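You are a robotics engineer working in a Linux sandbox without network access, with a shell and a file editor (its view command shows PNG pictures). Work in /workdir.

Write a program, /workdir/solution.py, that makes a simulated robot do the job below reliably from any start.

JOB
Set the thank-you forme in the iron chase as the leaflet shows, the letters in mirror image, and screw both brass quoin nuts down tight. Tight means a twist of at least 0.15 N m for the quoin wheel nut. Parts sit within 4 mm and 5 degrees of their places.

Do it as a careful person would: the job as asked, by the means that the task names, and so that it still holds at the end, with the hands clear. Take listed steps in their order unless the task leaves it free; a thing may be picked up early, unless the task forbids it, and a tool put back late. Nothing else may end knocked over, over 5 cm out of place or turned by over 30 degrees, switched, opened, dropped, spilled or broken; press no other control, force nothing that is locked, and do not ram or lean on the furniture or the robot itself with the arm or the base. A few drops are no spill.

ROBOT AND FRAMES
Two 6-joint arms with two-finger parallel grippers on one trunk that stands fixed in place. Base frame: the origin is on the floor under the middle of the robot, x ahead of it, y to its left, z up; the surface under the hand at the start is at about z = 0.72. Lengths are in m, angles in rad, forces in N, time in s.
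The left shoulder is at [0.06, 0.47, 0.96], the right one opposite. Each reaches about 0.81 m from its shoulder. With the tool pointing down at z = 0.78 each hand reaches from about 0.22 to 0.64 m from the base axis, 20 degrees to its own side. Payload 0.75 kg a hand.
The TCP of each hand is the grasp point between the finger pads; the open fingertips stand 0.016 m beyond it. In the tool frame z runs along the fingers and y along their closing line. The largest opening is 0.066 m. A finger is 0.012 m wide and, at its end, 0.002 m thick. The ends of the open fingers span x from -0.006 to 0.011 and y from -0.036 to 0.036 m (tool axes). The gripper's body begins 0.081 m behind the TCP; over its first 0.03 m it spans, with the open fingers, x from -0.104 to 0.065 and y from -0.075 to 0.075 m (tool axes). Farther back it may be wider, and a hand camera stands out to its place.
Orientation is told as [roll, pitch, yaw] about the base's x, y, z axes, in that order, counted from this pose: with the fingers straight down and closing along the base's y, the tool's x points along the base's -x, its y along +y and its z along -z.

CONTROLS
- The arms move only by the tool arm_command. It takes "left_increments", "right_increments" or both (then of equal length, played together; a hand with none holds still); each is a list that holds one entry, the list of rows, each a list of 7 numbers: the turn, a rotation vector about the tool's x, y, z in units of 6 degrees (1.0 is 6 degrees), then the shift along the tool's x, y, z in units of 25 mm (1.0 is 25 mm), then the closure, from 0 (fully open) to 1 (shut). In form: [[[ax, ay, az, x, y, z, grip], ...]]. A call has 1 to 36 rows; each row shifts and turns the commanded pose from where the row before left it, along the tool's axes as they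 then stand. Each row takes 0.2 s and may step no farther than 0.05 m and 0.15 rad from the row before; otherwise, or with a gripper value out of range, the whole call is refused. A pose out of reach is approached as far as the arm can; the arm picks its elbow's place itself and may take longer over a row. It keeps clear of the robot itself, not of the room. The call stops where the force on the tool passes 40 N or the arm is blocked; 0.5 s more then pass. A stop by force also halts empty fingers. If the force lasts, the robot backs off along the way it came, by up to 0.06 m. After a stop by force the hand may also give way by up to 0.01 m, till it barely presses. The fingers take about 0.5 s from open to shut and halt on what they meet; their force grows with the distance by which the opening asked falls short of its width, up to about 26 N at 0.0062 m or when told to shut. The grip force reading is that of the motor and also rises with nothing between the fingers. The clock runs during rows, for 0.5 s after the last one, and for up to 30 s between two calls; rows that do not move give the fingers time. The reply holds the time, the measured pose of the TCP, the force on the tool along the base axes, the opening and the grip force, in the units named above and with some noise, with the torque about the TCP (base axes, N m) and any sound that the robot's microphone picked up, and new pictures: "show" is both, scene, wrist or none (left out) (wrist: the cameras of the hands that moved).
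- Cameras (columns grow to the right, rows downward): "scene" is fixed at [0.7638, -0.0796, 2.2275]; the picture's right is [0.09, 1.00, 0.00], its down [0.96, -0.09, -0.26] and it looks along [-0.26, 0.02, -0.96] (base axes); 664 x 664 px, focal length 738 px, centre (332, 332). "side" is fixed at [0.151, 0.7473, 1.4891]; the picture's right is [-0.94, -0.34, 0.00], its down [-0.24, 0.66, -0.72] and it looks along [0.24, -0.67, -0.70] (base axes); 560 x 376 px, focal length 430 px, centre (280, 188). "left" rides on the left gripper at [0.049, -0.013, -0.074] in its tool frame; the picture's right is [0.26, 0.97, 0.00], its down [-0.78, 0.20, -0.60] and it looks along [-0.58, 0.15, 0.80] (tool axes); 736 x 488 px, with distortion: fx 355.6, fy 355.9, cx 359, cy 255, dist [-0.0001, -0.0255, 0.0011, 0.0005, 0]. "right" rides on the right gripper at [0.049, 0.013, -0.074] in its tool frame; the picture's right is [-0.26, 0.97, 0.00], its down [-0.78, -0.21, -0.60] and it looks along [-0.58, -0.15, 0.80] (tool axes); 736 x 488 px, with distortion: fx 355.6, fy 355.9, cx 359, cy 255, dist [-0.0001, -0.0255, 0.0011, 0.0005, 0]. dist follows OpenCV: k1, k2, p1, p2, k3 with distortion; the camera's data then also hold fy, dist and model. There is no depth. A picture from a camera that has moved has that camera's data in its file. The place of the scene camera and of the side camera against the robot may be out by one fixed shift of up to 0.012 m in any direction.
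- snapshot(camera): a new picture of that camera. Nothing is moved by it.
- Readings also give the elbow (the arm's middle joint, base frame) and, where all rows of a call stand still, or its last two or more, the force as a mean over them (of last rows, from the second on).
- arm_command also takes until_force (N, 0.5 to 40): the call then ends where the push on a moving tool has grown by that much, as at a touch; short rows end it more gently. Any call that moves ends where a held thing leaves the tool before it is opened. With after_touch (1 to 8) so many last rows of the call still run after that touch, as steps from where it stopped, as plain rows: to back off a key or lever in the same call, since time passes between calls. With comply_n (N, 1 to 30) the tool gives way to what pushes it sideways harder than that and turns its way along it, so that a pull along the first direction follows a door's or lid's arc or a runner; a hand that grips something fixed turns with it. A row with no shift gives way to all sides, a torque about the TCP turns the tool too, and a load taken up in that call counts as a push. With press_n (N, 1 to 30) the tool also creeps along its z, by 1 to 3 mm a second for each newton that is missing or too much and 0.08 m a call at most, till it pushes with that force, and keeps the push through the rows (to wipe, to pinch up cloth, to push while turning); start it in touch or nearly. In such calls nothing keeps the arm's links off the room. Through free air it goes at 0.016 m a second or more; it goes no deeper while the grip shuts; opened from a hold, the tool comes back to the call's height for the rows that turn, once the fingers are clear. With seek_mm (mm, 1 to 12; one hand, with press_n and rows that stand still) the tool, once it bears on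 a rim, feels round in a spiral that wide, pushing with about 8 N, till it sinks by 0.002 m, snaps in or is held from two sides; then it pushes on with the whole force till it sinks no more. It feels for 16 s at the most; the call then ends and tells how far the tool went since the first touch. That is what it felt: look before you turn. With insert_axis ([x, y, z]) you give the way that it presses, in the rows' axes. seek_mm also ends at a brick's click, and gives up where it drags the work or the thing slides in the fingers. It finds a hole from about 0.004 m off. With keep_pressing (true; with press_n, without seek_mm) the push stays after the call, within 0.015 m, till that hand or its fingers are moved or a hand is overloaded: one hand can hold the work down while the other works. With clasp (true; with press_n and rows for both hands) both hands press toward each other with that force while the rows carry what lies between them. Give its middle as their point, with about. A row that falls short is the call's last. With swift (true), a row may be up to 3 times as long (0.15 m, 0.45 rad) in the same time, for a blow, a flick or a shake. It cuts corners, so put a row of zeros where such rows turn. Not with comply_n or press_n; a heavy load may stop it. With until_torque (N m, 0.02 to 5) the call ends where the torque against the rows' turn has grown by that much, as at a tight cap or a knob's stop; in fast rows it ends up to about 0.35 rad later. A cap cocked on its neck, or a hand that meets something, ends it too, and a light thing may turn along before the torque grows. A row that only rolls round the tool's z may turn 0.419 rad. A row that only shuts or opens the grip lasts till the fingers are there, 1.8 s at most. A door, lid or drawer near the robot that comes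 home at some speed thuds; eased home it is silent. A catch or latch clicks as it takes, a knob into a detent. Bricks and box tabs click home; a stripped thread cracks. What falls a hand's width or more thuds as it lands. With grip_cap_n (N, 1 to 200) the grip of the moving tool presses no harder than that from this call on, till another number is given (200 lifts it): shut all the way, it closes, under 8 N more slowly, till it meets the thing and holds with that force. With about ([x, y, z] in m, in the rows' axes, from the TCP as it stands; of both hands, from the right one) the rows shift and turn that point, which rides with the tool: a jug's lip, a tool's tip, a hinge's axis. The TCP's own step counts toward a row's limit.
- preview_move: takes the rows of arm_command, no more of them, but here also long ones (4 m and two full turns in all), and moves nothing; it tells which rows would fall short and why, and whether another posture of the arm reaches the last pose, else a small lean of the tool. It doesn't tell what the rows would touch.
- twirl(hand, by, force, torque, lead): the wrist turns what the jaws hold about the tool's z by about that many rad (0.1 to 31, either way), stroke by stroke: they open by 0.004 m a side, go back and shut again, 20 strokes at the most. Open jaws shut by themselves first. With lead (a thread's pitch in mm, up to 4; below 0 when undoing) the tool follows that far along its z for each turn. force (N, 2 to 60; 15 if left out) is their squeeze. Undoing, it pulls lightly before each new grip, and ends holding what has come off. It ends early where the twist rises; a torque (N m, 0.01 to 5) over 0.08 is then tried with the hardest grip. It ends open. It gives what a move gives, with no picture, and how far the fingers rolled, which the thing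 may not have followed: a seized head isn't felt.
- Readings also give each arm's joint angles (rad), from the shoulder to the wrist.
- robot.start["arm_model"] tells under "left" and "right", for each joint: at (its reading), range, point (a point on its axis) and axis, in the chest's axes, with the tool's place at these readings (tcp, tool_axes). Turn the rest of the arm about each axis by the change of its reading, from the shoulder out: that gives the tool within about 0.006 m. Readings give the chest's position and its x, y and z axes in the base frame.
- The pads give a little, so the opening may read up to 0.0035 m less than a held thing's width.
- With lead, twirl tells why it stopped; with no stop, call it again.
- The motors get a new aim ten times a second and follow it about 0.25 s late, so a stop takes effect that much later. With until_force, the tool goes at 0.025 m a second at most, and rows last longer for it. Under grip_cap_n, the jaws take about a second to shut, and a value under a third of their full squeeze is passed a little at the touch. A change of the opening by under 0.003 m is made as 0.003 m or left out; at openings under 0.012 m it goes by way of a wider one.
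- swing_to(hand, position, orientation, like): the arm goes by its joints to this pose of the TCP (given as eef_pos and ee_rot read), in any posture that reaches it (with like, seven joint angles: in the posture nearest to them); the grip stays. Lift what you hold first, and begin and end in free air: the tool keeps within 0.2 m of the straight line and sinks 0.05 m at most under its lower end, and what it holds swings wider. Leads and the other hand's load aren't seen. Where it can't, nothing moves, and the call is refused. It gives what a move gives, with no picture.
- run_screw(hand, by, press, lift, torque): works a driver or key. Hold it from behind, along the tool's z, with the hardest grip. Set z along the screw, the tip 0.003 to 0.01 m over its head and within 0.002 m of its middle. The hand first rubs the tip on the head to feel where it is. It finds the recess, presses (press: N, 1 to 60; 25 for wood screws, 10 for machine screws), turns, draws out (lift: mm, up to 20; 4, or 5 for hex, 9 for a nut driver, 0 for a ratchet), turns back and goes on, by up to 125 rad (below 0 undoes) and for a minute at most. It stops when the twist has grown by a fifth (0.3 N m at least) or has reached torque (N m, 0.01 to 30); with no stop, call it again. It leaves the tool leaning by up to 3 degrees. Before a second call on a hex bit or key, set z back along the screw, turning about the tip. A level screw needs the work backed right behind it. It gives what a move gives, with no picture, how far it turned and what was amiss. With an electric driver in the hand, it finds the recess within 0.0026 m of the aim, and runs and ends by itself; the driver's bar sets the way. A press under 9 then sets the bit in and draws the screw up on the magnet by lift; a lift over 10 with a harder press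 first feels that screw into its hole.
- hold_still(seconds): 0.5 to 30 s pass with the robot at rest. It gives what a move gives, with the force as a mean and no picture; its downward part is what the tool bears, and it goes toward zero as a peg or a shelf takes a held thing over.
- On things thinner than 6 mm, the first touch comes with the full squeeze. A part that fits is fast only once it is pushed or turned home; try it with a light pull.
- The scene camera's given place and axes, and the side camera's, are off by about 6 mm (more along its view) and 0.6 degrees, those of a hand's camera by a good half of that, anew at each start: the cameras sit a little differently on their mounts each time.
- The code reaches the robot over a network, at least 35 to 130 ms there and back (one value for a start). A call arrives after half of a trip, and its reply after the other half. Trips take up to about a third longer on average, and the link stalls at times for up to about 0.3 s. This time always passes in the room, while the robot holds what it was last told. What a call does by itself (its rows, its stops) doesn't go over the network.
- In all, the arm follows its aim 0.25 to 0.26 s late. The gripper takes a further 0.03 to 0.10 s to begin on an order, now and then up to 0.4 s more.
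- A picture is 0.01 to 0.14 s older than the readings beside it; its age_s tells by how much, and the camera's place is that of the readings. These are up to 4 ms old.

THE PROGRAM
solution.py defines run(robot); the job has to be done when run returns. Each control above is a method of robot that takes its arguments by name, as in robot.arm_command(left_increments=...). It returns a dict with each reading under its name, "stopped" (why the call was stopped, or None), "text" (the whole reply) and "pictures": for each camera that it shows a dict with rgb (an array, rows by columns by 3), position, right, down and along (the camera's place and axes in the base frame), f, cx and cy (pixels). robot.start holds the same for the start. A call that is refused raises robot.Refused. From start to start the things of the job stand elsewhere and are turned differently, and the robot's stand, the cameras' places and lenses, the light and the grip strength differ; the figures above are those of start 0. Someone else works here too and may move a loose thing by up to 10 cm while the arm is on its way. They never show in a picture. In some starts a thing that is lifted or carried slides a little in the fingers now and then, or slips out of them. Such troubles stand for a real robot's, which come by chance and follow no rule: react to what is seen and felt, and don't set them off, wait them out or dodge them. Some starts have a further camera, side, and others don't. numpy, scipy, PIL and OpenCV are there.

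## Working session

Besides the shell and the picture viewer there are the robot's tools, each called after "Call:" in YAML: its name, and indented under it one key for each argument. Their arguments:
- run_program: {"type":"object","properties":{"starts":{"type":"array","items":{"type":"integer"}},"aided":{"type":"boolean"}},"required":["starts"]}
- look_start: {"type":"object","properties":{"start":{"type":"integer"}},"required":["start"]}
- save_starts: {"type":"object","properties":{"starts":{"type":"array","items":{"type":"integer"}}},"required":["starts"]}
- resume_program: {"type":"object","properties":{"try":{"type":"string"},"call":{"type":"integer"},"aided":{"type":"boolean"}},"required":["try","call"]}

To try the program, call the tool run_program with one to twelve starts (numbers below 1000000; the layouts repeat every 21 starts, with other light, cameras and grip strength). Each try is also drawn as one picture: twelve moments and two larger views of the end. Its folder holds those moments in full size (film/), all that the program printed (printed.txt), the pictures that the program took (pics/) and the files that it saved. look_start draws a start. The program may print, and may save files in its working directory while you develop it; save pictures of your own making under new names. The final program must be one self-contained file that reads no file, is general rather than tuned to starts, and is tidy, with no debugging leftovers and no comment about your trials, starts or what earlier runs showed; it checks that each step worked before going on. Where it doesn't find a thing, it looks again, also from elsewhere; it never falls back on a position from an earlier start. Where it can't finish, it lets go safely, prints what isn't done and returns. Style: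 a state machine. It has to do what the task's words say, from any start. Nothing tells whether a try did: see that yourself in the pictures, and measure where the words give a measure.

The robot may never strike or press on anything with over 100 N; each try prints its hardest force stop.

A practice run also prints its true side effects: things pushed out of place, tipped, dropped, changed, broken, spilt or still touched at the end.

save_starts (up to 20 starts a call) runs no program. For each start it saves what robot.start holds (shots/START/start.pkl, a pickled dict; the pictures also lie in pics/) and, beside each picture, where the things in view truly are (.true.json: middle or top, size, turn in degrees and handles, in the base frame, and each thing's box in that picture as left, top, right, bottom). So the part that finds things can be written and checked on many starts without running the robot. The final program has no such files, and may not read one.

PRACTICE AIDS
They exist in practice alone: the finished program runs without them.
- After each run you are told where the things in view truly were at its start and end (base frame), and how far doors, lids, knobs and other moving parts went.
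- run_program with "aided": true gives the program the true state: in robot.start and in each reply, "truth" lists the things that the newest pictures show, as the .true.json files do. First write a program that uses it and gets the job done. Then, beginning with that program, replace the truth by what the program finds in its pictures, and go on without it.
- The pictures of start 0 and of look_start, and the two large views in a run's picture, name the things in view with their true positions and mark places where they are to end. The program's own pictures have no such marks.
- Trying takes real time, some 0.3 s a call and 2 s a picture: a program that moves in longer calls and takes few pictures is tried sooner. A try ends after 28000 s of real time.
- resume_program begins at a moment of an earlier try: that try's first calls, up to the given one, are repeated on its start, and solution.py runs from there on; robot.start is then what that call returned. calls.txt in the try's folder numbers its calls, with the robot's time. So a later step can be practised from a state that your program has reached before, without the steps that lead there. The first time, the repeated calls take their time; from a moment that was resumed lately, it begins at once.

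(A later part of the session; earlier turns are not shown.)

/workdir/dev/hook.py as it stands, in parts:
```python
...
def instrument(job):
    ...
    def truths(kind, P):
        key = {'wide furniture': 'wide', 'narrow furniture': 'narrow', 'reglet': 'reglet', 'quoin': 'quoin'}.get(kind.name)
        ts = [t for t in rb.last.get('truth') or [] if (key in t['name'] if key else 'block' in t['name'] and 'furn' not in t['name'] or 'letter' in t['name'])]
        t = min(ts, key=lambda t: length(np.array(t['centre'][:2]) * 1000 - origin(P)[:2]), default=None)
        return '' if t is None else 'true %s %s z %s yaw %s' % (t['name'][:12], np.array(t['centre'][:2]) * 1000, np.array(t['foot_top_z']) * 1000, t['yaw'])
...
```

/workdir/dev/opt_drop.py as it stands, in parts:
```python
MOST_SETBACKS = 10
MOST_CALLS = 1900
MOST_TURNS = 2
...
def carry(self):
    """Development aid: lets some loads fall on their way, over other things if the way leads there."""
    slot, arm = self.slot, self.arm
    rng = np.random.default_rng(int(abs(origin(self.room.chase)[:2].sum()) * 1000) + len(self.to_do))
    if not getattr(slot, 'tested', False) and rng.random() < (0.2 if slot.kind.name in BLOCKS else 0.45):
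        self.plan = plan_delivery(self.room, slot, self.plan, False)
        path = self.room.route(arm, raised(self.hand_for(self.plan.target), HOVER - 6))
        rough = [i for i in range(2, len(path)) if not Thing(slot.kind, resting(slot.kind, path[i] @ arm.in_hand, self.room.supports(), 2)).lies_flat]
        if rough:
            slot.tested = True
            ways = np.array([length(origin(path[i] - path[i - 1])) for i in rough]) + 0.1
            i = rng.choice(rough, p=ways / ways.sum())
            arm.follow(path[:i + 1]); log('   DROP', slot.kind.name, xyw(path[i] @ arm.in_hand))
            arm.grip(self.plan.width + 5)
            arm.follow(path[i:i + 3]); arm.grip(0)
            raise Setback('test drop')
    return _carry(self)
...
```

```bash
cd /workdir/dev; export OMP_NUM_THREADS=1 OPENBLAS_NUM_THREADS=1; sed -n 60,140p mock.py | cut -c1-220; cat build.py; sed -i "s/'block' in t\['name'\] and 'furn' not in t\['name'\] or 'letter' in t\['name'\]/'wood' in t['name']/" hook.py
```

```text
        for o in s.things:
            if ok and o is not t and length(origin(o.pose-t.pose))<130 and o.box.distance(P).min()<-.3 and o.box.distance(P-[*d,0]).min()>o.box.distance(P).min()+.1: ok=depth<6 and s.shove(o,d,depth+1)
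        if not ok:
            e=wrap(heading(old)-heading(s.room.chase),np.pi/2); t.pose=shift(*d*(abs(e)>.003)*.6,0)@old@turn(2,-np.clip(e,-.006,.006))
        return ok
    def row(s,a,g):
        q=backward(a.side,a.cmd); d=q-a.lead(q,0)-a.joints; fr=a.lead(q,1)-a.lead(q,0); step=np.sign(d)*np.maximum(np.abs(d)-fr,0)
        tip=tip_of(a.pose); a.joints=a.joints+step+(step!=0)*s.rs.normal(size=6)*.0008; move=tip_of(a.pose)-tip; want=66*(1-g)
        a.tq=0
        if a.held and a.held.kind is NUT:
            t=a.held; loc=origin(inverse(s.room.chase)@a.pose@a.rel); st=min(STUDS,key=lambda x:length(loc[:2]-x))
            if not hasattr(t,'h') and length(loc[:2]-st)<2 and loc[2]<22.5: t.h=8.; t.st=st
            if hasattr(t,'h'):
                t.h=max(0,t.h-step[5]*1.25/6.28); t.pose=s.room.chase@shift(*t.st,14+t.h); a.tq=.4*(t.h==0)
                if want>a.opening+2.5: a.held=None; a.opening=want
                elif move[2]>1.5 and abs(step[5])<.02: a.joints=a.joints-step
                return
        if a.held:
            a.held.pose=a.pose@a.rel
            if want>a.opening+2.5 or (s.rs.random()<s.slip and length(move)>8): s.drop(a); a.opening=want
            return
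        for t in s.things:
            if length(origin(t.pose)-tip)>130: continue
            rel=inverse(a.pose)@t.pose; w=24 if t.kind is NUT else np.abs(rel[1,:2])@t.kind.size[:2]
            if want<w-4<a.opening and t.box.distance(tip_of(a.pose)[None])[0]<0 and abs(rel[1,3])<9:
                rel=rel@turn(0,-np.arctan2(rel[1,2],-np.sign(rel[1,1])*-abs(rel[1,1]))*0); rel[1,3]=0; a.held,a.rel,a.opening=t,rel,w-1.5; t.pose=a.pose@rel; return
            if length(move[:2])>.2 and (origin(t.pose)-tip)[:2]@move[:2]>0:
                for _ in range(12):
                    if t.box.distance(moved(a.pose,finger_points(a.opening))).min()>0 or not s.shove(t,s.room.chase[:2,np.abs(move[:2]).argmax()]*np.sign(move[np.abs(move[:2]).argmax()])*.5): break
        a.opening=want
    def arm_command(s,show=None,**k):
        sides=[x for x in SHOULDERS if x+'_increments' in k]
        for x in sides:
            a=s.A[x]; rows=k[x+'_increments'][0]; assert 1<=len(rows)<=36
            for row in rows:
                assert length(np.array(row[:3]))*ROW_TURN<.15 and length(np.array(row[3:6]))*25<50 and 0<=row[6]<=1
                a.cmd=a.cmd@twist(np.r_[np.array(row[3:6])*25,np.array(row[:3])*ROW_TURN]); s.row(a,row[6]); s.t+=.2
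        s.t+=.6; return s.reply(sides if show else ())
    def swing_to(s,hand,position,orientation,like=None):
        a=s.A[hand]; a.cmd=frame(Rotation.from_euler('xyz',orientation).as_matrix()@DOWN[:3,:3],np.array(position)*1000); s.row(a,1-a.opening/66 if not a.held else 1); return s.reply()
    def hold_still(s,seconds): return s.reply()
if __name__=='__main__':
    i=int(sys.argv[1]); d=f'/workdir/tmp/mock{i}'; os.makedirs(d,exist_ok=True); os.chdir(d)
    G={'__name__':'builtins'}; exec(compile(open('/workdir/solution.py').read(),'/workdir/solution.py','exec'),G)
    m=Mock(i,slip=float(sys.argv[2]) if len(sys.argv)>2 else 0); G['run'](m)
    print('sim time',round(m.t),[ (sl.kind.name[:3],round(min(length(origin(t.pose-m.room.chase@sl.pose)) for t in m.things if t.kind is sl.kind),1)) for sl in forme()])
import glob,sys
def core(): return '\n\n'.join(open(f).read().strip('\n')+'\n' for f in sorted(glob.glob('/workdir/src/*.py')))
if __name__=='__main__':
    s=core()
    open('/workdir/dev/core.py','w').write(s)
    if len(sys.argv)>1:
        for f in sys.argv[1:]:
            if f!='final': s+='\n\n'+open('/workdir/dev/'+f).read()
        open('/workdir/solution.py','w').write(s)
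```

```bash
cd /workdir/dev; export OMP_NUM_THREADS=1 OPENBLAS_NUM_THREADS=1; (cat opt_drop.py | sed 's/(0.2 if slot.kind.name in BLOCKS else 0.45)/1/; s/MOST_CALLS = 1900/MOST_CALLS = 330/'; echo 'def choose_slots(job): return job.to_do[:3]') > opt_tmp.py; python build.py hook.py opt_tmp.py; time timeout 560 python mock.py 10 2>&1 | tail -20; grep -E "DROP|retrieve|CRASH|!!" /workdir/tmp/mock10/log.txt | cut -c1-200
```

```text
carry: test drop
recover: the narrow furniture is not where it was
grasp: the narrow furniture is not where it was
carry: test drop
recover: the wide furniture is not where it was
grasp: the wide furniture is not where it was
grasp: the part does not show under the hand
grasp: the wide furniture is not where it was
carry: test drop
recover: the K is not where it was
to do 1
sim time 558 [('nar', np.float64(0.4)), ('wid', np.float64(0.1)), ('K', np.float64(113.7)), ('N', np.float64(212.4)), ('A', np.float64(310.2)), ('H', np.float64(545.5)), ('T', np.float64(502.0)), ('reg', np.float64(574.1)), ('hea', np.float64(178.3)), ('U', np.float64(276.8)), ('O', np.float64(206.5)), ('Y', np.float64(490.1)), ('hea', np.float64(288.1)), ('wid', np.float64(93.3)), ('nar', np.float64(159.6)), ('quo', np.float64(382.3)), ('quo', np.float64(260.2)), ('nut', np.float64(401.5)), ('nut', np.float64(506.4))]
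   DROP narrow furniture 555.7 -442.1 771.5 -87.2d
!! #116 carry: test drop
!! #118 recover: the narrow furniture is not where it was
#121 t192 cpu76 retrieve narrow furniture
   #124 retrieve 0.87 [ 555.1 -443.6  727.8] [-2.1  5.7 92.5]  true narrow furni [ 555.8 -442.3] z [720.] yaw -87.03181714704576
!! #130 grasp: the narrow furniture is not where it was
#133 t210 cpu82 retrieve narrow furniture
   #136 retrieve 0.95 [ 543.5 -442.8  720.1] [-0.  0. 93.] flat true narrow furni [ 543.8 -442.4] z [720.] yaw -87.03181714704576
   DROP wide furniture 562.3 -191.7 771.3 86.3d
!! #198 carry: test drop
!! #200 recover: the wide furniture is not where it was
#203 t337 cpu107 retrieve wide furniture
   #206 retrieve 0.77 [ 559.  -187.7  740.6] [ 1.4 11.9 83.9]  true wide furnitu [ 562.3 -190.2] z [726.] yaw -93.5740370852803
!! #212 grasp: the wide furniture is not where it was
#215 t355 cpu113 retrieve wide furniture
   #218 retrieve 0.74 [ 558.6 -191.6  741.1] [ 0.9 12.  83.7]  true wide furnitu [ 562.3 -190.2] z [726.] yaw -93.5740370852803
!! #221 grasp: the part does not show under the hand
#224 t369 cpu119 retrieve wide furniture
   #227 retrieve 0.74 [ 558.6 -191.5  741. ] [ 1.1 11.9 83.7]  true wide furnitu [ 562.3 -190.2] z [726.] yaw -93.5740370852803
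!! #233 grasp: the wide furniture is not where it was
   DROP K 491.4 1.5 772.0 52.2d
!! #324 carry: test drop
!! #326 recover: the K is not where it was
#329 t555 cpu152 retrieve K
   #332 retrieve 0.77 [491.1  -6.1 726.7] [-9.9 12.1 51.7]  
!! #332 to do 1
real	2m43.120s
user	2m24.403s
sys	0m9.016s
```

```bash
cd /workdir/dev; cp -r ../src ../tmp/src_v6; python build.py hook.py opt_drop.py
```

```text
(no output)
```

Call:
run_program:
  starts: [0,1,3,4,5,7,8,14,15,23,27,31]
  aided: true

```text
start 0: the program ran to its end; ended at 4326 s after 1902 calls; force stops 0; side effects: none; picture: runs/024_start0/film.png
truly, at the start (base frame, m): wood letter o block middle [0.328, 0.155, 0.732], turned 169.0 degrees; wood letter t block middle [0.44, 0.419, 0.732], turned -59.0 degrees; wood heart ornament middle [0.538, 0.243, 0.732], turned -84.0 degrees; wood letter n block middle [0.418, 0.153, 0.732], turned -64.0 degrees; wood letter u block middle [0.304, -0.067, 0.732], turned 99.0 degrees; wood letter k block middle [0.533, 0.168, 0.732], turned -148.0 degrees; wood letter a block middle [0.461, 0.332, 0.732], turned -92.0 degrees; wood heart ornament middle [0.544, 0.322, 0.732], turned 86.0 degrees; wood letter h block middle [0.452, 0.083, 0.732], turned -80.0 degrees; wood letter y block middle [0.535, 0.474, 0.732], turned 93.0 degrees; wide furniture block middle [0.276, -0.18, 0.727], turned 84.0 degrees; wide furniture block middle [0.631, -0.345, 0.727], turned -8.0 degrees; narrow furniture block middle [0.388, -0.36, 0.727], turned 130.0 degrees; narrow furniture block middle [0.637, -0.455, 0.727], turned 32.0 degrees; reglet strip middle [0.342, -0.585, 0.727], turned 170.0 degrees; quoin bar middle [0.503, -0.351, 0.727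], turned -90.0 degrees
truly, at the end (base frame, m): wood letter o block middle [0.467, -0.061, 0.738], turned 90.0 degrees; wood letter t block middle [0.521, -0.12, 0.738], turned -90.0 degrees; wood heart ornament middle [0.467, -0.119, 0.738], turned -90.0 degrees; wood letter n block middle [0.521, -0.031, 0.738], turned -90.0 degrees; wood letter u block middle [0.467, -0.031, 0.738], turned -90.0 degrees; wood letter k block middle [0.521, -0.002, 0.738], turned -90.0 degrees; wood letter a block middle [0.521, -0.062, 0.738], turned -90.0 degrees; wood heart ornament middle [0.467, -0.003, 0.738], turned -90.0 degrees; wood letter h block middle [0.521, -0.093, 0.738], turned 90.0 degrees; wood letter y block middle [0.467, -0.091, 0.738], turned -90.0 degrees; wide furniture block middle [0.276, 0.002, 0.727], turned 90.0 degrees; wide furniture block middle [0.556, -0.061, 0.733], turned 90.0 degrees; narrow furniture block middle [0.494, 0.019, 0.733], turned 90.0 degrees; narrow furniture block middle [0.637, -0.455, 0.727], turned 32.0 degrees; reglet strip middle [0.494, -0.062, 0.733], turned 90.0 degrees; quoin bar middle [0.503, -0.351, 0.727], turned -90.0 degrees
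grasp: the part does not show under the hand
carry: test drop
recover: the heart is not where it was
grasp: stopped in row 6 (right hand): the held thing left the tool; the commanded pose is now the measured one
recover: the wide furniture is not where it was
grasp: stopped in row 7 (left hand): the held thing left the tool; the commanded pose is now the measured one
recover: the wide furniture is not where it was
grasp: stopped in row 6 (right hand): the held thing left the tool; the commanded pose is now the measured one
recover: the wide furniture is not where it was
grasp: stopped in row 7 (left hand): the held thing left the tool; the commanded pose is now the measured one
recover: the wide furniture is not where it was
grasp: stopped in row 6 (right hand): the held thing left the tool; the commanded pose is now the measured one
recover: the wide furniture is not where it was
to do 6

start 1: the program ran to its end; ended at 3624 s after 1404 calls; force stops 0; side effects: none; picture: runs/024_start1/film.png
truly, at the start (base frame, m): wood letter o block middle [0.642, -0.174, 0.732], turned 14.0 degrees; wood letter t block middle [0.333, 0.167, 0.732], turned -97.0 degrees; wood heart ornament middle [0.448, 0.441, 0.732], turned -57.0 degrees; wood letter n block middle [0.292, 0.065, 0.732], turned -102.0 degrees; wood letter u block middle [0.429, 0.154, 0.732], turned 115.0 degrees; wood letter k block middle [0.294, -0.132, 0.732], turned 42.0 degrees; wood letter a block middle [0.434, 0.375, 0.732], turned 76.0 degrees; wood heart ornament middle [0.346, 0.374, 0.732], turned 18.0 degrees; wood letter h block middle [0.523, 0.341, 0.732], turned -146.0 degrees; wood letter y block middle [0.623, 0.428, 0.732], turned -175.0 degrees;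 wide furniture block middle [0.326, -0.32, 0.727], turned 95.0 degrees; wide furniture block middle [0.419, -0.359, 0.727], turned 96.0 degrees; narrow furniture block middle [0.627, -0.478, 0.727], turned -88.0 degrees; narrow furniture block middle [0.511, -0.592, 0.727], turned 101.0 degrees; reglet strip middle [0.707, -0.365, 0.727], turned -129.0 degrees; quoin bar middle [0.506, -0.323, 0.727], turned -94.0 degrees
truly, at the end (base frame, m): wood letter o block middle [0.642, -0.174, 0.732], turned 14.0 degrees; wood letter t block middle [0.429, 0.116, 0.732], turned 116.0 degrees; wood heart ornament middle [0.448, 0.441, 0.732], turned -57.0 degrees; wood letter n block middle [0.521, -0.029, 0.738], turned -90.0 degrees; wood letter u block middle [0.429, 0.154, 0.732], turned 115.0 degrees; wood letter k block middle [0.521, 0.0, 0.738], turned -90.0 degrees; wood letter a block middle [0.521, -0.06, 0.738], turned -90.0 degrees; wood heart ornament middle [0.346, 0.374, 0.732], turned 18.0 degrees; wood letter h block middle [0.521, -0.091, 0.738], turned 90.0 degrees; wood letter y block middle [0.623, 0.428, 0.732], turned -175.0 degrees; wide furniture block middle [0.326, -0.32, 0.727], turned 95.0 degrees; wide furniture block middle [0.556, -0.059, 0.733], turned 90.0 degrees; narrow furniture block middle [0.627, -0.478, 0.727], turned -88.0 degrees; narrow furniture block middle [0.494, 0.02, 0.734], turned 96.0 degrees; reglet strip middle [0.707, -0.365, 0.727], turned -129.0 degrees; quoin bar middle [0.506, -0.323, 0.727], turned -94.0 degrees
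carry: test drop
recover: the narrow furniture is not where it was
nudge: the narrow furniture is not where it was
carry: test drop
recover: the wide furniture is not where it was
grasp: the part does not show under the hand
carry: test drop
recover: the T is not where it was
inspect: the T is not where it was
inspect: the T is not where it was
inspect: the T is not where it was
inspect: the T is not where it was
inspect: the T is not where it was
inspect: the T is not where it was
Not done: T, reglet, heart, U, O, Y, heart, wide furniture, narrow furniture, quoin, quoin, nut, nut
to do 13

start 3: the program ran to its end; ended at 1952 s after 757 calls; force stops 0; side effects: none; picture: runs/024_start3/film.png
truly, at the start (base frame, m): wood letter o block middle [0.357, 0.397, 0.732], turned -16.0 degrees; wood letter t block middle [0.562, 0.378, 0.732], turned 121.0 degrees; wood heart ornament middle [0.281, 0.2, 0.732], turned -127.0 degrees; wood letter n block middle [0.38, 0.318, 0.732], turned -64.0 degrees; wood letter u block middle [0.246, 0.37, 0.732], turned 139.0 degrees; wood letter k block middle [0.479, 0.408, 0.732], turned -114.0 degrees; wood letter a block middle [0.392, 0.589, 0.732], turned 129.0 degrees; wood heart ornament middle [0.584, 0.479, 0.732], turned -11.0 degrees; wood letter h block middle [0.624, 0.355, 0.732], turned 88.0 degrees; wood letter y block middle [0.271, 0.462, 0.732], turned -113.0 degrees; wide furniture block middle [0.401, -0.117, 0.727], turned -8.0 degrees; wide furniture block middle [0.289, 0.006, 0.727], turned 38.0 degrees; narrow furniture block middle [0.301, -0.39, 0.727], turned 53.0 degrees; narrow furniture block middle [0.686, -0.339, 0.727], turned 108.0 degrees; reglet strip middle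 [0.409, -0.255, 0.727], turned -51.0 degrees; quoin bar middle [0.597, -0.042, 0.727], turned -167.0 degrees
truly, at the end (base frame, m): wood letter o block middle [0.357, 0.397, 0.732], turned -16.0 degrees; wood letter t block middle [0.562, 0.378, 0.732], turned 121.0 degrees; wood heart ornament middle [0.281, 0.2, 0.732], turned -127.0 degrees; wood letter n block middle [0.38, 0.318, 0.732], turned -64.0 degrees; wood letter u block middle [0.246, 0.37, 0.732], turned 139.0 degrees; wood letter k block middle [0.518, 0.188, 0.746], turned 24.0 degrees; wood letter a block middle [0.392, 0.589, 0.732], turned 129.0 degrees; wood heart ornament middle [0.584, 0.479, 0.732], turned -11.0 degrees; wood letter h block middle [0.624, 0.355, 0.732], turned 88.0 degrees; wood letter y block middle [0.271, 0.462, 0.732], turned -113.0 degrees; wide furniture block middle [0.556, 0.141, 0.733], turned -90.0 degrees; wide furniture block middle [0.289, 0.006, 0.727], turned 38.0 degrees; narrow furniture block middle [0.494, 0.22, 0.734], turned 90.0 degrees; narrow furniture block middle [0.686, -0.339, 0.727], turned 108.0 degrees; reglet strip middle [0.409, -0.255, 0.727], turned -51.0 degrees; quoin bar middle [0.597, -0.042, 0.727], turned -167.0 degrees
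carry: test drop
recover: the narrow furniture is not where it was
carry: test drop
recover: the K is not where it was
Not done: K, N, A, H, T, reglet, heart, U, O, Y, heart, wide furniture, narrow furniture, quoin, quoin, nut, nut
to do 17

start 4: the program ran to its end; ended at 2262 s after 893 calls; force stops 0; side effects: none; picture: runs/024_start4/film.png
truly, at the start (base frame, m): wood letter o block middle [0.329, -0.01, 0.732], turned -111.0 degrees; wood letter t block middle [0.201, 0.087, 0.732], turned 93.0 degrees; wood heart ornament middle [0.53, 0.239, 0.732], turned 120.0 degrees; wood letter n block middle [0.465, 0.365, 0.732], turned -143.0 degrees; wood letter u block middle [0.317, 0.061, 0.732], turned 152.0 degrees; wood letter k block middle [0.468, 0.434, 0.732], turned -69.0 degrees; wood letter a block middle [0.312, 0.303, 0.732], turned -58.0 degrees; wood heart ornament middle [0.621, 0.236, 0.732], turned 6.0 degrees; wood letter h block middle [0.323, 0.413, 0.732], turned -58.0 degrees; wood letter y block middle [0.649, 0.426, 0.732], turned -180.0 degrees; wide furniture block middle [0.298, -0.288, 0.727], turned -59.0 degrees; wide furniture block middle [0.435, -0.325, 0.727], turned -89.0 degrees; narrow furniture block middle [0.348, -0.511, 0.727], turned 88.0 degrees; narrow furniture block middle [0.354, -0.568, 0.727], turned 87.0 degrees; reglet strip middle [0.468, -0.623, 0.727], turned 0.0 degrees; quoin bar middle [0.307, -0.413, 0.727], turned -166.0 degrees
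truly, at the end (base frame, m): wood letter o block middle [0.329, -0.01, 0.732], turned -111.0 degrees; wood letter t block middle [0.201, 0.087, 0.732], turned 93.0 degrees; wood heart ornament middle [0.53, 0.239, 0.732], turned 120.0 degrees; wood letter n block middle [0.465, 0.365, 0.732], turned -143.0 degrees; wood letter u block middle [0.317, 0.061, 0.732], turned 152.0 degrees; wood letter k block middle [0.519, -0.071, 0.739], turned 100.0 degrees; wood letter a block middle [0.312, 0.303, 0.732], turned -58.0 degrees; wood heart ornament middle [0.621, 0.236, 0.732], turned 6.0 degrees; wood letter h block middle [0.323, 0.413, 0.732], turned -58.0 degrees; wood letter y block middle [0.649, 0.426, 0.732], turned -180.0 degrees; wide furniture block middle [0.555, -0.059, 0.733], turned -90.0 degrees; wide furniture block middle [0.435, -0.325, 0.727], turned -89.0 degrees; narrow furniture block middle [0.348, -0.511, 0.727], turned 88.0 degrees; narrow furniture block middle [0.494, 0.02, 0.734], turned -90.0 degrees; reglet strip middle [0.468, -0.623, 0.727], turned 0.0 degrees; quoin bar middle [0.307, -0.413, 0.727], turned -166.0 degrees
carry: test drop
recover: the narrow furniture is not where it was
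nudge: the narrow furniture is not where it was
nudge: the narrow furniture is not where it was
carry: test drop
recover: the K is not where it was
Not done: K, N, A, H, T, reglet, heart, U, O, Y, heart, wide furniture, narrow furniture, quoin, quoin, nut, nut
to do 17

start 5: the program ran to its end; ended at 2376 s after 918 calls; force stops 0; side effects: none; picture: runs/024_start5/film.png
truly, at the start (base frame, m): wood letter o block middle [0.299, 0.023, 0.732], turned 158.0 degrees; wood letter t block middle [0.313, 0.118, 0.732], turned 39.0 degrees; wood heart ornament middle [0.313, 0.457, 0.732], turned 15.0 degrees; wood letter n block middle [0.446, 0.261, 0.732], turned 97.0 degrees; wood letter u block middle [0.355, 0.244, 0.732], turned 119.0 degrees; wood letter k block middle [0.493, 0.362, 0.732], turned -49.0 degrees; wood letter a block middle [0.617, 0.5, 0.732], turned -144.0 degrees; wood heart ornament middle [0.585, 0.348, 0.732], turned -174.0 degrees; wood letter h block middle [0.235, 0.253, 0.732], turned -146.0 degrees; wood letter y block middle [0.314, 0.329, 0.732], turned 34.0 degrees; wide furniture block middle [0.34, -0.286, 0.727], turned 125.0 degrees; wide furniture block middle [0.631, -0.214, 0.727], turned -86.0 degrees; narrow furniture block middle [0.45, -0.394, 0.727], turned -86.0 degrees; narrow furniture block middle [0.586, -0.471, 0.727], turned 15.0 degrees; reglet strip middle [0.26, -0.093, 0.727], turned 156.0 degrees; quoin bar middle [0.466, -0.262, 0.727], turned -121.0 degrees
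truly, at the end (base frame, m): wood letter o block middle [0.299, 0.023, 0.732], turned 158.0 degrees; wood letter t block middle [0.313, 0.118, 0.732], turned 39.0 degrees; wood heart ornament middle [0.313, 0.457, 0.732], turned 15.0 degrees; wood letter n block middle [0.507, 0.012, 0.738], turned -122.0 degrees; wood letter u block middle [0.355, 0.244, 0.732], turned 119.0 degrees; wood letter k block middle [0.521, 0.097, 0.738], turned -89.0 degrees; wood letter a block middle [0.617, 0.5, 0.732], turned -144.0 degrees; wood heart ornament middle [0.585, 0.348, 0.732], turned -174.0 degrees; wood letter h block middle [0.235, 0.253, 0.732], turned -146.0 degrees; wood letter y block middle [0.314, 0.329, 0.732], turned 34.0 degrees; wide furniture block middle [0.556, 0.039, 0.733], turned 90.0 degrees; wide furniture block middle [0.631, -0.214, 0.727], turned -86.0 degrees; narrow furniture block middle [0.492, 0.119, 0.733], turned -90.0 degrees; narrow furniture block middle [0.586, -0.471, 0.727], turned 15.0 degrees; reglet strip middle [0.26, -0.093, 0.727], turned 156.0 degrees; quoin bar middle [0.466, -0.262, 0.727], turned -121.0 degrees
carry: test drop
recover: the wide furniture is not where it was
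grasp: the part does not show under the hand
carry: test drop
recover: the N is not where it was
Not done: N, A, H, T, reglet, heart, U, O, Y, heart, wide furniture, narrow furniture, quoin, quoin, nut, nut
to do 16

start 7: the program ran to its end; ended at 2327 s after 928 calls; force stops 0; side effects: none; picture: runs/024_start7/film.png
truly, at the start (base frame, m): wood letter o block middle [0.308, -0.178, 0.732], turned -24.0 degrees; wood letter t block middle [0.559, 0.272, 0.732], turned -176.0 degrees; wood heart ornament middle [0.338, -0.096, 0.732], turned -177.0 degrees; wood letter n block middle [0.322, 0.194, 0.732], turned 10.0 degrees; wood letter u block middle [0.549, 0.42, 0.732], turned 169.0 degrees; wood letter k block middle [0.373, 0.465, 0.732], turned 74.0 degrees; wood letter a block middle [0.205, -0.003, 0.732], turned -106.0 degrees; wood heart ornament middle [0.332, 0.069, 0.732], turned 24.0 degrees; wood letter h block middle [0.483, 0.247, 0.732], turned -101.0 degrees; wood letter y block middle [0.21, 0.311, 0.732], turned -64.0 degrees; wide furniture block middle [0.246, -0.284, 0.727], turned 161.0 degrees; wide furniture block middle [0.386, -0.326, 0.727], turned 84.0 degrees; narrow furniture block middle [0.628, -0.438, 0.727], turned -58.0 degrees; narrow furniture block middle [0.615, -0.587, 0.727], turned 173.0 degrees; reglet strip middle [0.399, -0.487, 0.727], turned -12.0 degrees; quoin bar middle [0.475, -0.33, 0.727], turned -87.0 degrees
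truly, at the end (base frame, m): wood letter o block middle [0.308, -0.178, 0.732], turned -24.0 degrees; wood letter t block middle [0.559, 0.272, 0.732], turned -176.0 degrees; wood heart ornament middle [0.338, -0.096, 0.732], turned -177.0 degrees; wood letter n block middle [0.521, -0.031, 0.738], turned 90.0 degrees; wood letter u block middle [0.549, 0.42, 0.732], turned 169.0 degrees; wood letter k block middle [0.521, -0.002, 0.738], turned -90.0 degrees; wood letter a block middle [0.452, -0.04, 0.738], turned -101.0 degrees; wood heart ornament middle [0.332, 0.069, 0.732], turned 24.0 degrees; wood letter h block middle [0.483, 0.247, 0.732], turned -101.0 degrees; wood letter y block middle [0.21, 0.311, 0.732], turned -64.0 degrees; wide furniture block middle [0.556, -0.061, 0.733], turned 90.0 degrees; wide furniture block middle [0.386, -0.326, 0.727], turned 84.0 degrees; narrow furniture block middle [0.494, 0.019, 0.733], turned -90.0 degrees; narrow furniture block middle [0.615, -0.587, 0.727], turned 173.0 degrees; reglet strip middle [0.399, -0.487, 0.727], turned -12.0 degrees; quoin bar middle [0.475, -0.33, 0.727], turned -87.0 degrees
carry: test drop
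recover: the N is not where it was
carry: stopped in row 10 (right hand): the held thing left the tool; the commanded pose is now the measured one
recover: the N is not where it was
carry: test drop
recover: the A is not where it was
Not done: A, H, T, reglet, heart, U, O, Y, heart, wide furniture, narrow furniture, quoin, quoin, nut, nut
to do 15

start 8: the program ran to its end; ended at 2248 s after 869 calls; force stops 0; side effects: none; picture: runs/024_start8/film.png
truly, at the start (base frame, m): wood letter o block middle [0.303, -0.031, 0.732], turned -135.0 degrees; wood letter t block middle [0.499, 0.336, 0.732], turned -5.0 degrees; wood heart ornament middle [0.274, 0.111, 0.732], turned -136.0 degrees; wood letter n block middle [0.394, 0.162, 0.732], turned 99.0 degrees; wood letter u block middle [0.337, 0.474, 0.732], turned 161.0 degrees; wood letter k block middle [0.309, 0.255, 0.732], turned 94.0 degrees; wood letter a block middle [0.491, 0.212, 0.732], turned 178.0 degrees; wood heart ornament middle [0.194, 0.252, 0.732], turned 41.0 degrees; wood letter h block middle [0.682, 0.158, 0.732], turned 6.0 degrees; wood letter y block middle [0.547, 0.225, 0.732], turned -162.0 degrees; wide furniture block middle [0.281, -0.196, 0.727], turned -4.0 degrees; wide furniture block middle [0.423, -0.29, 0.727], turned -90.0 degrees; narrow furniture block middle [0.381, -0.434, 0.727], turned -95.0 degrees; narrow furniture block middle [0.466, -0.532, 0.727], turned -37.0 degrees; reglet strip middle [0.296, -0.293, 0.727], turned -124.0 degrees; quoin bar middle [0.603, -0.313, 0.727], turned 97.0 degrees
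truly, at the end (base frame, m): wood letter o block middle [0.303, -0.031, 0.732], turned -135.0 degrees; wood letter t block middle [0.499, 0.336, 0.732], turned -5.0 degrees; wood heart ornament middle [0.277, 0.12, 0.732], turned -135.0 degrees; wood letter n block middle [0.521, 0.019, 0.738], turned 90.0 degrees; wood letter u block middle [0.337, 0.474, 0.732], turned 161.0 degrees; wood letter k block middle [0.521, 0.048, 0.738], turned -90.0 degrees; wood letter a block middle [0.46, 0.169, 0.732], turned 176.0 degrees; wood heart ornament middle [0.194, 0.252, 0.732], turned 41.0 degrees; wood letter h block middle [0.682, 0.158, 0.732], turned 6.0 degrees; wood letter y block middle [0.547, 0.225, 0.732], turned -162.0 degrees; wide furniture block middle [0.281, -0.196, 0.727], turned -4.0 degrees; wide furniture block middle [0.556, -0.011, 0.733], turned -90.0 degrees; narrow furniture block middle [0.494, 0.069, 0.733], turned -90.0 degrees; narrow furniture block middle [0.466, -0.532, 0.727], turned -37.0 degrees; reglet strip middle [0.296, -0.293, 0.727], turned -124.0 degrees; quoin bar middle [0.603, -0.313, 0.727], turned 97.0 degrees
stage: something lies on the spot
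carry: test drop
recover: the A is not where it was
Not done: A, H, T, reglet, heart, U, O, Y, heart, wide furniture, narrow furniture, quoin, quoin, nut, nut
to do 15

start 14: the program ran to its end; ended at 3971 s after 1782 calls; force stops 0; side effects: none; picture: runs/024_start14/film.png
truly, at the start (base frame, m): wood letter o block middle [0.552, 0.336, 0.732], turned 29.0 degrees; wood letter t block middle [0.604, 0.266, 0.732], turned -62.0 degrees; wood heart ornament middle [0.416, 0.172, 0.732], turned -92.0 degrees; wood letter n block middle [0.374, 0.107, 0.732], turned -37.0 degrees; wood letter u block middle [0.421, 0.443, 0.732], turned 144.0 degrees; wood letter k block middle [0.538, 0.427, 0.732], turned -33.0 degrees; wood letter a block middle [0.368, 0.356, 0.732], turned -178.0 degrees; wood heart ornament middle [0.567, 0.187, 0.732], turned -24.0 degrees; wood letter h block middle [0.305, 0.291, 0.732], turned -131.0 degrees; wood letter y block middle [0.304, 0.123, 0.732], turned 88.0 degrees; wide furniture block middle [0.335, -0.593, 0.727], turned -51.0 degrees; wide furniture block middle [0.419, -0.355, 0.727], turned 45.0 degrees; narrow furniture block middle [0.488, -0.489, 0.727], turned -90.0 degrees; narrow furniture block middle [0.485, -0.447, 0.727], turned -86.0 degrees; reglet strip middle [0.325, -0.317, 0.727], turned 93.0 degrees; quoin bar middle [0.519, -0.329, 0.727], turned -98.0 degrees
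truly, at the end (base frame, m): wood letter o block middle [0.465, -0.061, 0.738], turned -90.0 degrees; wood letter t block middle [0.521, -0.12, 0.738], turned -90.0 degrees; wood heart ornament middle [0.305, 0.041, 0.734], turned 42.0 degrees; wood letter n block middle [0.521, -0.031, 0.738], turned 90.0 degrees; wood letter u block middle [0.465, -0.031, 0.738], turned -90.0 degrees; wood letter k block middle [0.521, -0.002, 0.738], turned -90.0 degrees; wood letter a block middle [0.521, -0.062, 0.738], turned -90.0 degrees; wood heart ornament middle [0.465, -0.003, 0.738], turned -90.0 degrees; wood letter h block middle [0.521, -0.093, 0.738], turned 90.0 degrees; wood letter y block middle [0.465, -0.091, 0.738], turned -90.0 degrees; wide furniture block middle [0.335, -0.593, 0.727], turned -51.0 degrees; wide furniture block middle [0.556, -0.061, 0.733], turned 90.0 degrees; narrow furniture block middle [0.494, 0.019, 0.733], turned -90.0 degrees; narrow furniture block middle [0.485, -0.447, 0.727], turned -86.0 degrees; reglet strip middle [0.493, -0.061, 0.732], turned -90.0 degrees; quoin bar middle [0.519, -0.329, 0.727], turned -98.0 degrees
carry: test drop
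recover: the narrow furniture is not where it was
grasp: the part does not show under the hand
carry: test drop
recover: the N is not where it was
carry: test drop
recover: the reglet is not where it was
carry: test drop
recover: the O is not where it was
carry: test drop
recover: the heart is not where it was
Not done: heart, wide furniture, narrow furniture, quoin, quoin, nut, nut
to do 7

start 15: the program ran to its end; ended at 2026 s after 807 calls; force stops 0; side effects: none; picture: runs/024_start15/film.png
truly, at the start (base frame, m): wood letter o block middle [0.371, -0.036, 0.732], turned 3.0 degrees; wood letter t block middle [0.35, 0.07, 0.732], turned -46.0 degrees; wood heart ornament middle [0.33, 0.322, 0.732], turned 133.0 degrees; wood letter n block middle [0.344, 0.184, 0.732], turned 8.0 degrees; wood letter u block middle [0.593, 0.404, 0.732], turned -21.0 degrees; wood letter k block middle [0.395, 0.243, 0.732], turned 83.0 degrees; wood letter a block middle [0.414, 0.154, 0.732], turned 166.0 degrees; wood heart ornament middle [0.391, 0.456, 0.732], turned -33.0 degrees; wood letter h block middle [0.529, 0.287, 0.732], turned -170.0 degrees; wood letter y block middle [0.678, 0.513, 0.732], turned 26.0 degrees; wide furniture block middle [0.471, -0.261, 0.727], turned -75.0 degrees; wide furniture block middle [0.544, -0.563, 0.727], turned 155.0 degrees; narrow furniture block middle [0.345, -0.308, 0.727], turned -140.0 degrees; narrow furniture block middle [0.71, -0.213, 0.727], turned -58.0 degrees; reglet strip middle [0.296, -0.158, 0.727], turned 123.0 degrees; quoin bar middle [0.543, -0.31, 0.727], turned -89.0 degrees
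truly, at the end (base frame, m): wood letter o block middle [0.371, -0.036, 0.732], turned 3.0 degrees; wood letter t block middle [0.35, 0.07, 0.732], turned -46.0 degrees; wood heart ornament middle [0.33, 0.322, 0.732], turned 133.0 degrees; wood letter n block middle [0.344, 0.184, 0.732], turned 8.0 degrees; wood letter u block middle [0.593, 0.404, 0.732], turned -21.0 degrees; wood letter k block middle [0.384, 0.052, 0.733], turned -143.0 degrees; wood letter a block middle [0.414, 0.154, 0.732], turned 166.0 degrees; wood heart ornament middle [0.391, 0.456, 0.732], turned -33.0 degrees; wood letter h block middle [0.529, 0.287, 0.732], turned -170.0 degrees; wood letter y block middle [0.678, 0.513, 0.732], turned 26.0 degrees; wide furniture block middle [0.471, -0.261, 0.727], turned -75.0 degrees; wide furniture block middle [0.605, -0.011, 0.733], turned -90.0 degrees; narrow furniture block middle [0.542, 0.069, 0.733], turned 90.0 degrees; narrow furniture block middle [0.71, -0.213, 0.727], turned -58.0 degrees; reglet strip middle [0.296, -0.158, 0.727], turned 123.0 degrees; quoin bar middle [0.543, -0.31, 0.727], turned -89.0 degrees
carry: test drop
recover: the K is not where it was
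Not done: K, N, A, H, T, reglet, heart, U, O, Y, heart, wide furniture, narrow furniture, quoin, quoin, nut, nut
to do 17

start 23: the program ran to its end; ended at 1969 s after 755 calls; force stops 0; side effects: none; picture: runs/024_start23/film.png
truly, at the start (base frame, m): wood letter o block middle [0.481, 0.079, 0.732], turned 88.0 degrees; wood letter t block middle [0.479, 0.153, 0.732], turned 140.0 degrees; wood heart ornament middle [0.498, 0.221, 0.732], turned -123.0 degrees; wood letter n block middle [0.305, 0.004, 0.732], turned 45.0 degrees; wood letter u block middle [0.291, -0.093, 0.732], turned 159.0 degrees; wood letter k block middle [0.577, 0.307, 0.732], turned -21.0 degrees; wood letter a block middle [0.255, 0.291, 0.732], turned -143.0 degrees; wood heart ornament middle [0.59, 0.223, 0.732], turned -62.0 degrees; wood letter h block middle [0.644, 0.459, 0.732], turned -166.0 degrees; wood letter y block middle [0.517, 0.334, 0.732], turned 89.0 degrees; wide furniture block middle [0.304, -0.334, 0.727], turned -93.0 degrees; wide furniture block middle [0.586, -0.642, 0.727], turned 169.0 degrees; narrow furniture block middle [0.433, -0.513, 0.727], turned -93.0 degrees; narrow furniture block middle [0.369, -0.454, 0.727], turned -93.0 degrees; reglet strip middle [0.35, -0.596, 0.727], turned 150.0 degrees; quoin bar middle [0.479, -0.322, 0.727], turned 54.0 degrees
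truly, at the end (base frame, m): wood letter o block middle [0.481, 0.079, 0.732], turned 88.0 degrees; wood letter t block middle [0.479, 0.153, 0.732], turned 140.0 degrees; wood heart ornament middle [0.498, 0.221, 0.732], turned -123.0 degrees; wood letter n block middle [0.305, 0.004, 0.732], turned 45.0 degrees; wood letter u block middle [0.291, -0.093, 0.732], turned 159.0 degrees; wood letter k block middle [0.593, 0.092, 0.733], turned 133.0 degrees; wood letter a block middle [0.255, 0.291, 0.732], turned -143.0 degrees; wood heart ornament middle [0.59, 0.223, 0.732], turned -62.0 degrees; wood letter h block middle [0.644, 0.459, 0.732], turned -166.0 degrees; wood letter y block middle [0.517, 0.334, 0.732], turned 89.0 degrees; wide furniture block middle [0.304, -0.334, 0.727], turned -93.0 degrees; wide furniture block middle [0.556, -0.061, 0.733], turned -90.0 degrees; narrow furniture block middle [0.494, 0.019, 0.733], turned 90.0 degrees; narrow furniture block middle [0.369, -0.454, 0.727], turned -93.0 degrees; reglet strip middle [0.35, -0.596, 0.727], turned 150.0 degrees; quoin bar middle [0.479, -0.322, 0.727], turned 54.0 degrees
carry: test drop
recover: the wide furniture is not where it was
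grasp: the part does not show under the hand
carry: test drop
recover: the K is not where it was
Not done: K, N, A, H, T, reglet, heart, U, O, Y, heart, wide furniture, narrow furniture, quoin, quoin, nut, nut
to do 17

start 27: the program ran to its end; ended at 2137 s after 827 calls; force stops 0; side effects: none; picture: runs/024_start27/film.png
truly, at the start (base frame, m): wood letter o block middle [0.299, 0.109, 0.732], turned -95.0 degrees; wood letter t block middle [0.539, 0.281, 0.732], turned -125.0 degrees; wood heart ornament middle [0.376, 0.363, 0.732], turned -135.0 degrees; wood letter n block middle [0.397, 0.441, 0.732], turned -179.0 degrees; wood letter u block middle [0.635, 0.347, 0.732], turned 161.0 degrees; wood letter k block middle [0.626, 0.243, 0.732], turned -85.0 degrees; wood letter a block middle [0.286, 0.47, 0.732], turned -164.0 degrees; wood heart ornament middle [0.522, 0.208, 0.732], turned 46.0 degrees; wood letter h block middle [0.372, 0.224, 0.732], turned 11.0 degrees; wood letter y block middle [0.536, 0.476, 0.732], turned -167.0 degrees; wide furniture block middle [0.43, -0.324, 0.727], turned 96.0 degrees; wide furniture block middle [0.298, -0.039, 0.727], turned -83.0 degrees; narrow furniture block middle [0.431, -0.473, 0.727], turned 80.0 degrees; narrow furniture block middle [0.731, -0.394, 0.727], turned -59.0 degrees; reglet strip middle [0.712, -0.27, 0.727], turned -142.0 degrees; quoin bar middle [0.515, -0.319, 0.727], turned -72.0 degrees
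truly, at the end (base frame, m): wood letter o block middle [0.299, 0.109, 0.732], turned -95.0 degrees; wood letter t block middle [0.539, 0.281, 0.732], turned -125.0 degrees; wood heart ornament middle [0.376, 0.363, 0.732], turned -135.0 degrees; wood letter n block middle [0.397, 0.441, 0.732], turned -179.0 degrees; wood letter u block middle [0.635, 0.347, 0.732], turned 161.0 degrees; wood letter k block middle [0.614, 0.138, 0.733], turned 82.0 degrees; wood letter a block middle [0.286, 0.47, 0.732], turned -164.0 degrees; wood heart ornament middle [0.522, 0.208, 0.732], turned 46.0 degrees; wood letter h block middle [0.372, 0.224, 0.732], turned 11.0 degrees; wood letter y block middle [0.536, 0.476, 0.732], turned -167.0 degrees; wide furniture block middle [0.43, -0.324, 0.727], turned 96.0 degrees; wide furniture block middle [0.605, -0.011, 0.733], turned -90.0 degrees; narrow furniture block middle [0.544, 0.069, 0.733], turned 90.0 degrees; narrow furniture block middle [0.731, -0.394, 0.727], turned -59.0 degrees; reglet strip middle [0.712, -0.27, 0.727], turned -142.0 degrees; quoin bar middle [0.515, -0.319, 0.727], turned -72.0 degrees
carry: test drop
recover: the wide furniture is not where it was
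grasp: stopped in row 6 (right hand): the held thing left the tool; the commanded pose is now the measured one
recover: the wide furniture is not where it was
carry: test drop
recover: the K is not where it was
Not done: K, N, A, H, T, reglet, heart, U, O, Y, heart, wide furniture, narrow furniture, quoin, quoin, nut, nut
to do 17

start 31: the program ran to its end; ended at 2295 s after 961 calls; force stops 0; side effects: none; picture: runs/024_start31/film.png
truly, at the start (base frame, m): wood letter o block middle [0.326, -0.151, 0.732], turned -106.0 degrees; wood letter t block middle [0.371, 0.271, 0.732], turned -116.0 degrees; wood heart ornament middle [0.456, 0.096, 0.732], turned 86.0 degrees; wood letter n block middle [0.372, -0.093, 0.732], turned -174.0 degrees; wood letter u block middle [0.271, 0.002, 0.732], turned 27.0 degrees; wood letter k block middle [0.357, 0.113, 0.732], turned 179.0 degrees; wood letter a block middle [0.565, 0.185, 0.732], turned -109.0 degrees; wood heart ornament middle [0.46, 0.186, 0.732], turned 35.0 degrees; wood letter h block middle [0.617, 0.389, 0.732], turned -104.0 degrees; wood letter y block middle [0.523, 0.336, 0.732], turned -116.0 degrees; wide furniture block middle [0.333, -0.353, 0.727], turned -97.0 degrees; wide furniture block middle [0.487, -0.371, 0.727], turned -66.0 degrees; narrow furniture block middle [0.396, -0.392, 0.727], turned -179.0 degrees; narrow furniture block middle [0.451, -0.575, 0.727], turned 130.0 degrees; reglet strip middle [0.358, -0.662, 0.727], turned 175.0 degrees; quoin bar middle [0.63, -0.472, 0.727], turned 34.0 degrees
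truly, at the end (base frame, m): wood letter o block middle [0.326, -0.151, 0.732], turned -106.0 degrees; wood letter t block middle [0.371, 0.271, 0.732], turned -116.0 degrees; wood heart ornament middle [0.456, 0.096, 0.732], turned 85.0 degrees; wood letter n block middle [0.57, -0.081, 0.738], turned 90.0 degrees; wood letter u block middle [0.271, 0.002, 0.732], turned 27.0 degrees; wood letter k block middle [0.571, -0.052, 0.738], turned -90.0 degrees; wood letter a block middle [0.407, 0.126, 0.736], turned -178.0 degrees; wood heart ornament middle [0.46, 0.186, 0.732], turned 35.0 degrees; wood letter h block middle [0.617, 0.389, 0.732], turned -104.0 degrees; wood letter y block middle [0.523, 0.336, 0.732], turned -116.0 degrees; wide furniture block middle [0.606, -0.111, 0.733], turned -90.0 degrees; wide furniture block middle [0.487, -0.371, 0.727], turned -66.0 degrees; narrow furniture block middle [0.396, -0.392, 0.727], turned -179.0 degrees; narrow furniture block middle [0.544, -0.031, 0.733], turned -90.0 degrees; reglet strip middle [0.358, -0.662, 0.727], turned 175.0 degrees; quoin bar middle [0.63, -0.472, 0.727], turned 34.0 degrees
grasp: stopped in row 6 (right hand): the held thing left the tool; the commanded pose is now the measured one
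recover: the narrow furniture is not where it was
carry: test drop
recover: the narrow furniture is not where it was
carry: test drop
recover: the A is not where it was
Not done: A, H, T, reglet, heart, U, O, Y, heart, wide furniture, narrow furniture, quoin, quoin, nut, nut
to do 15
```

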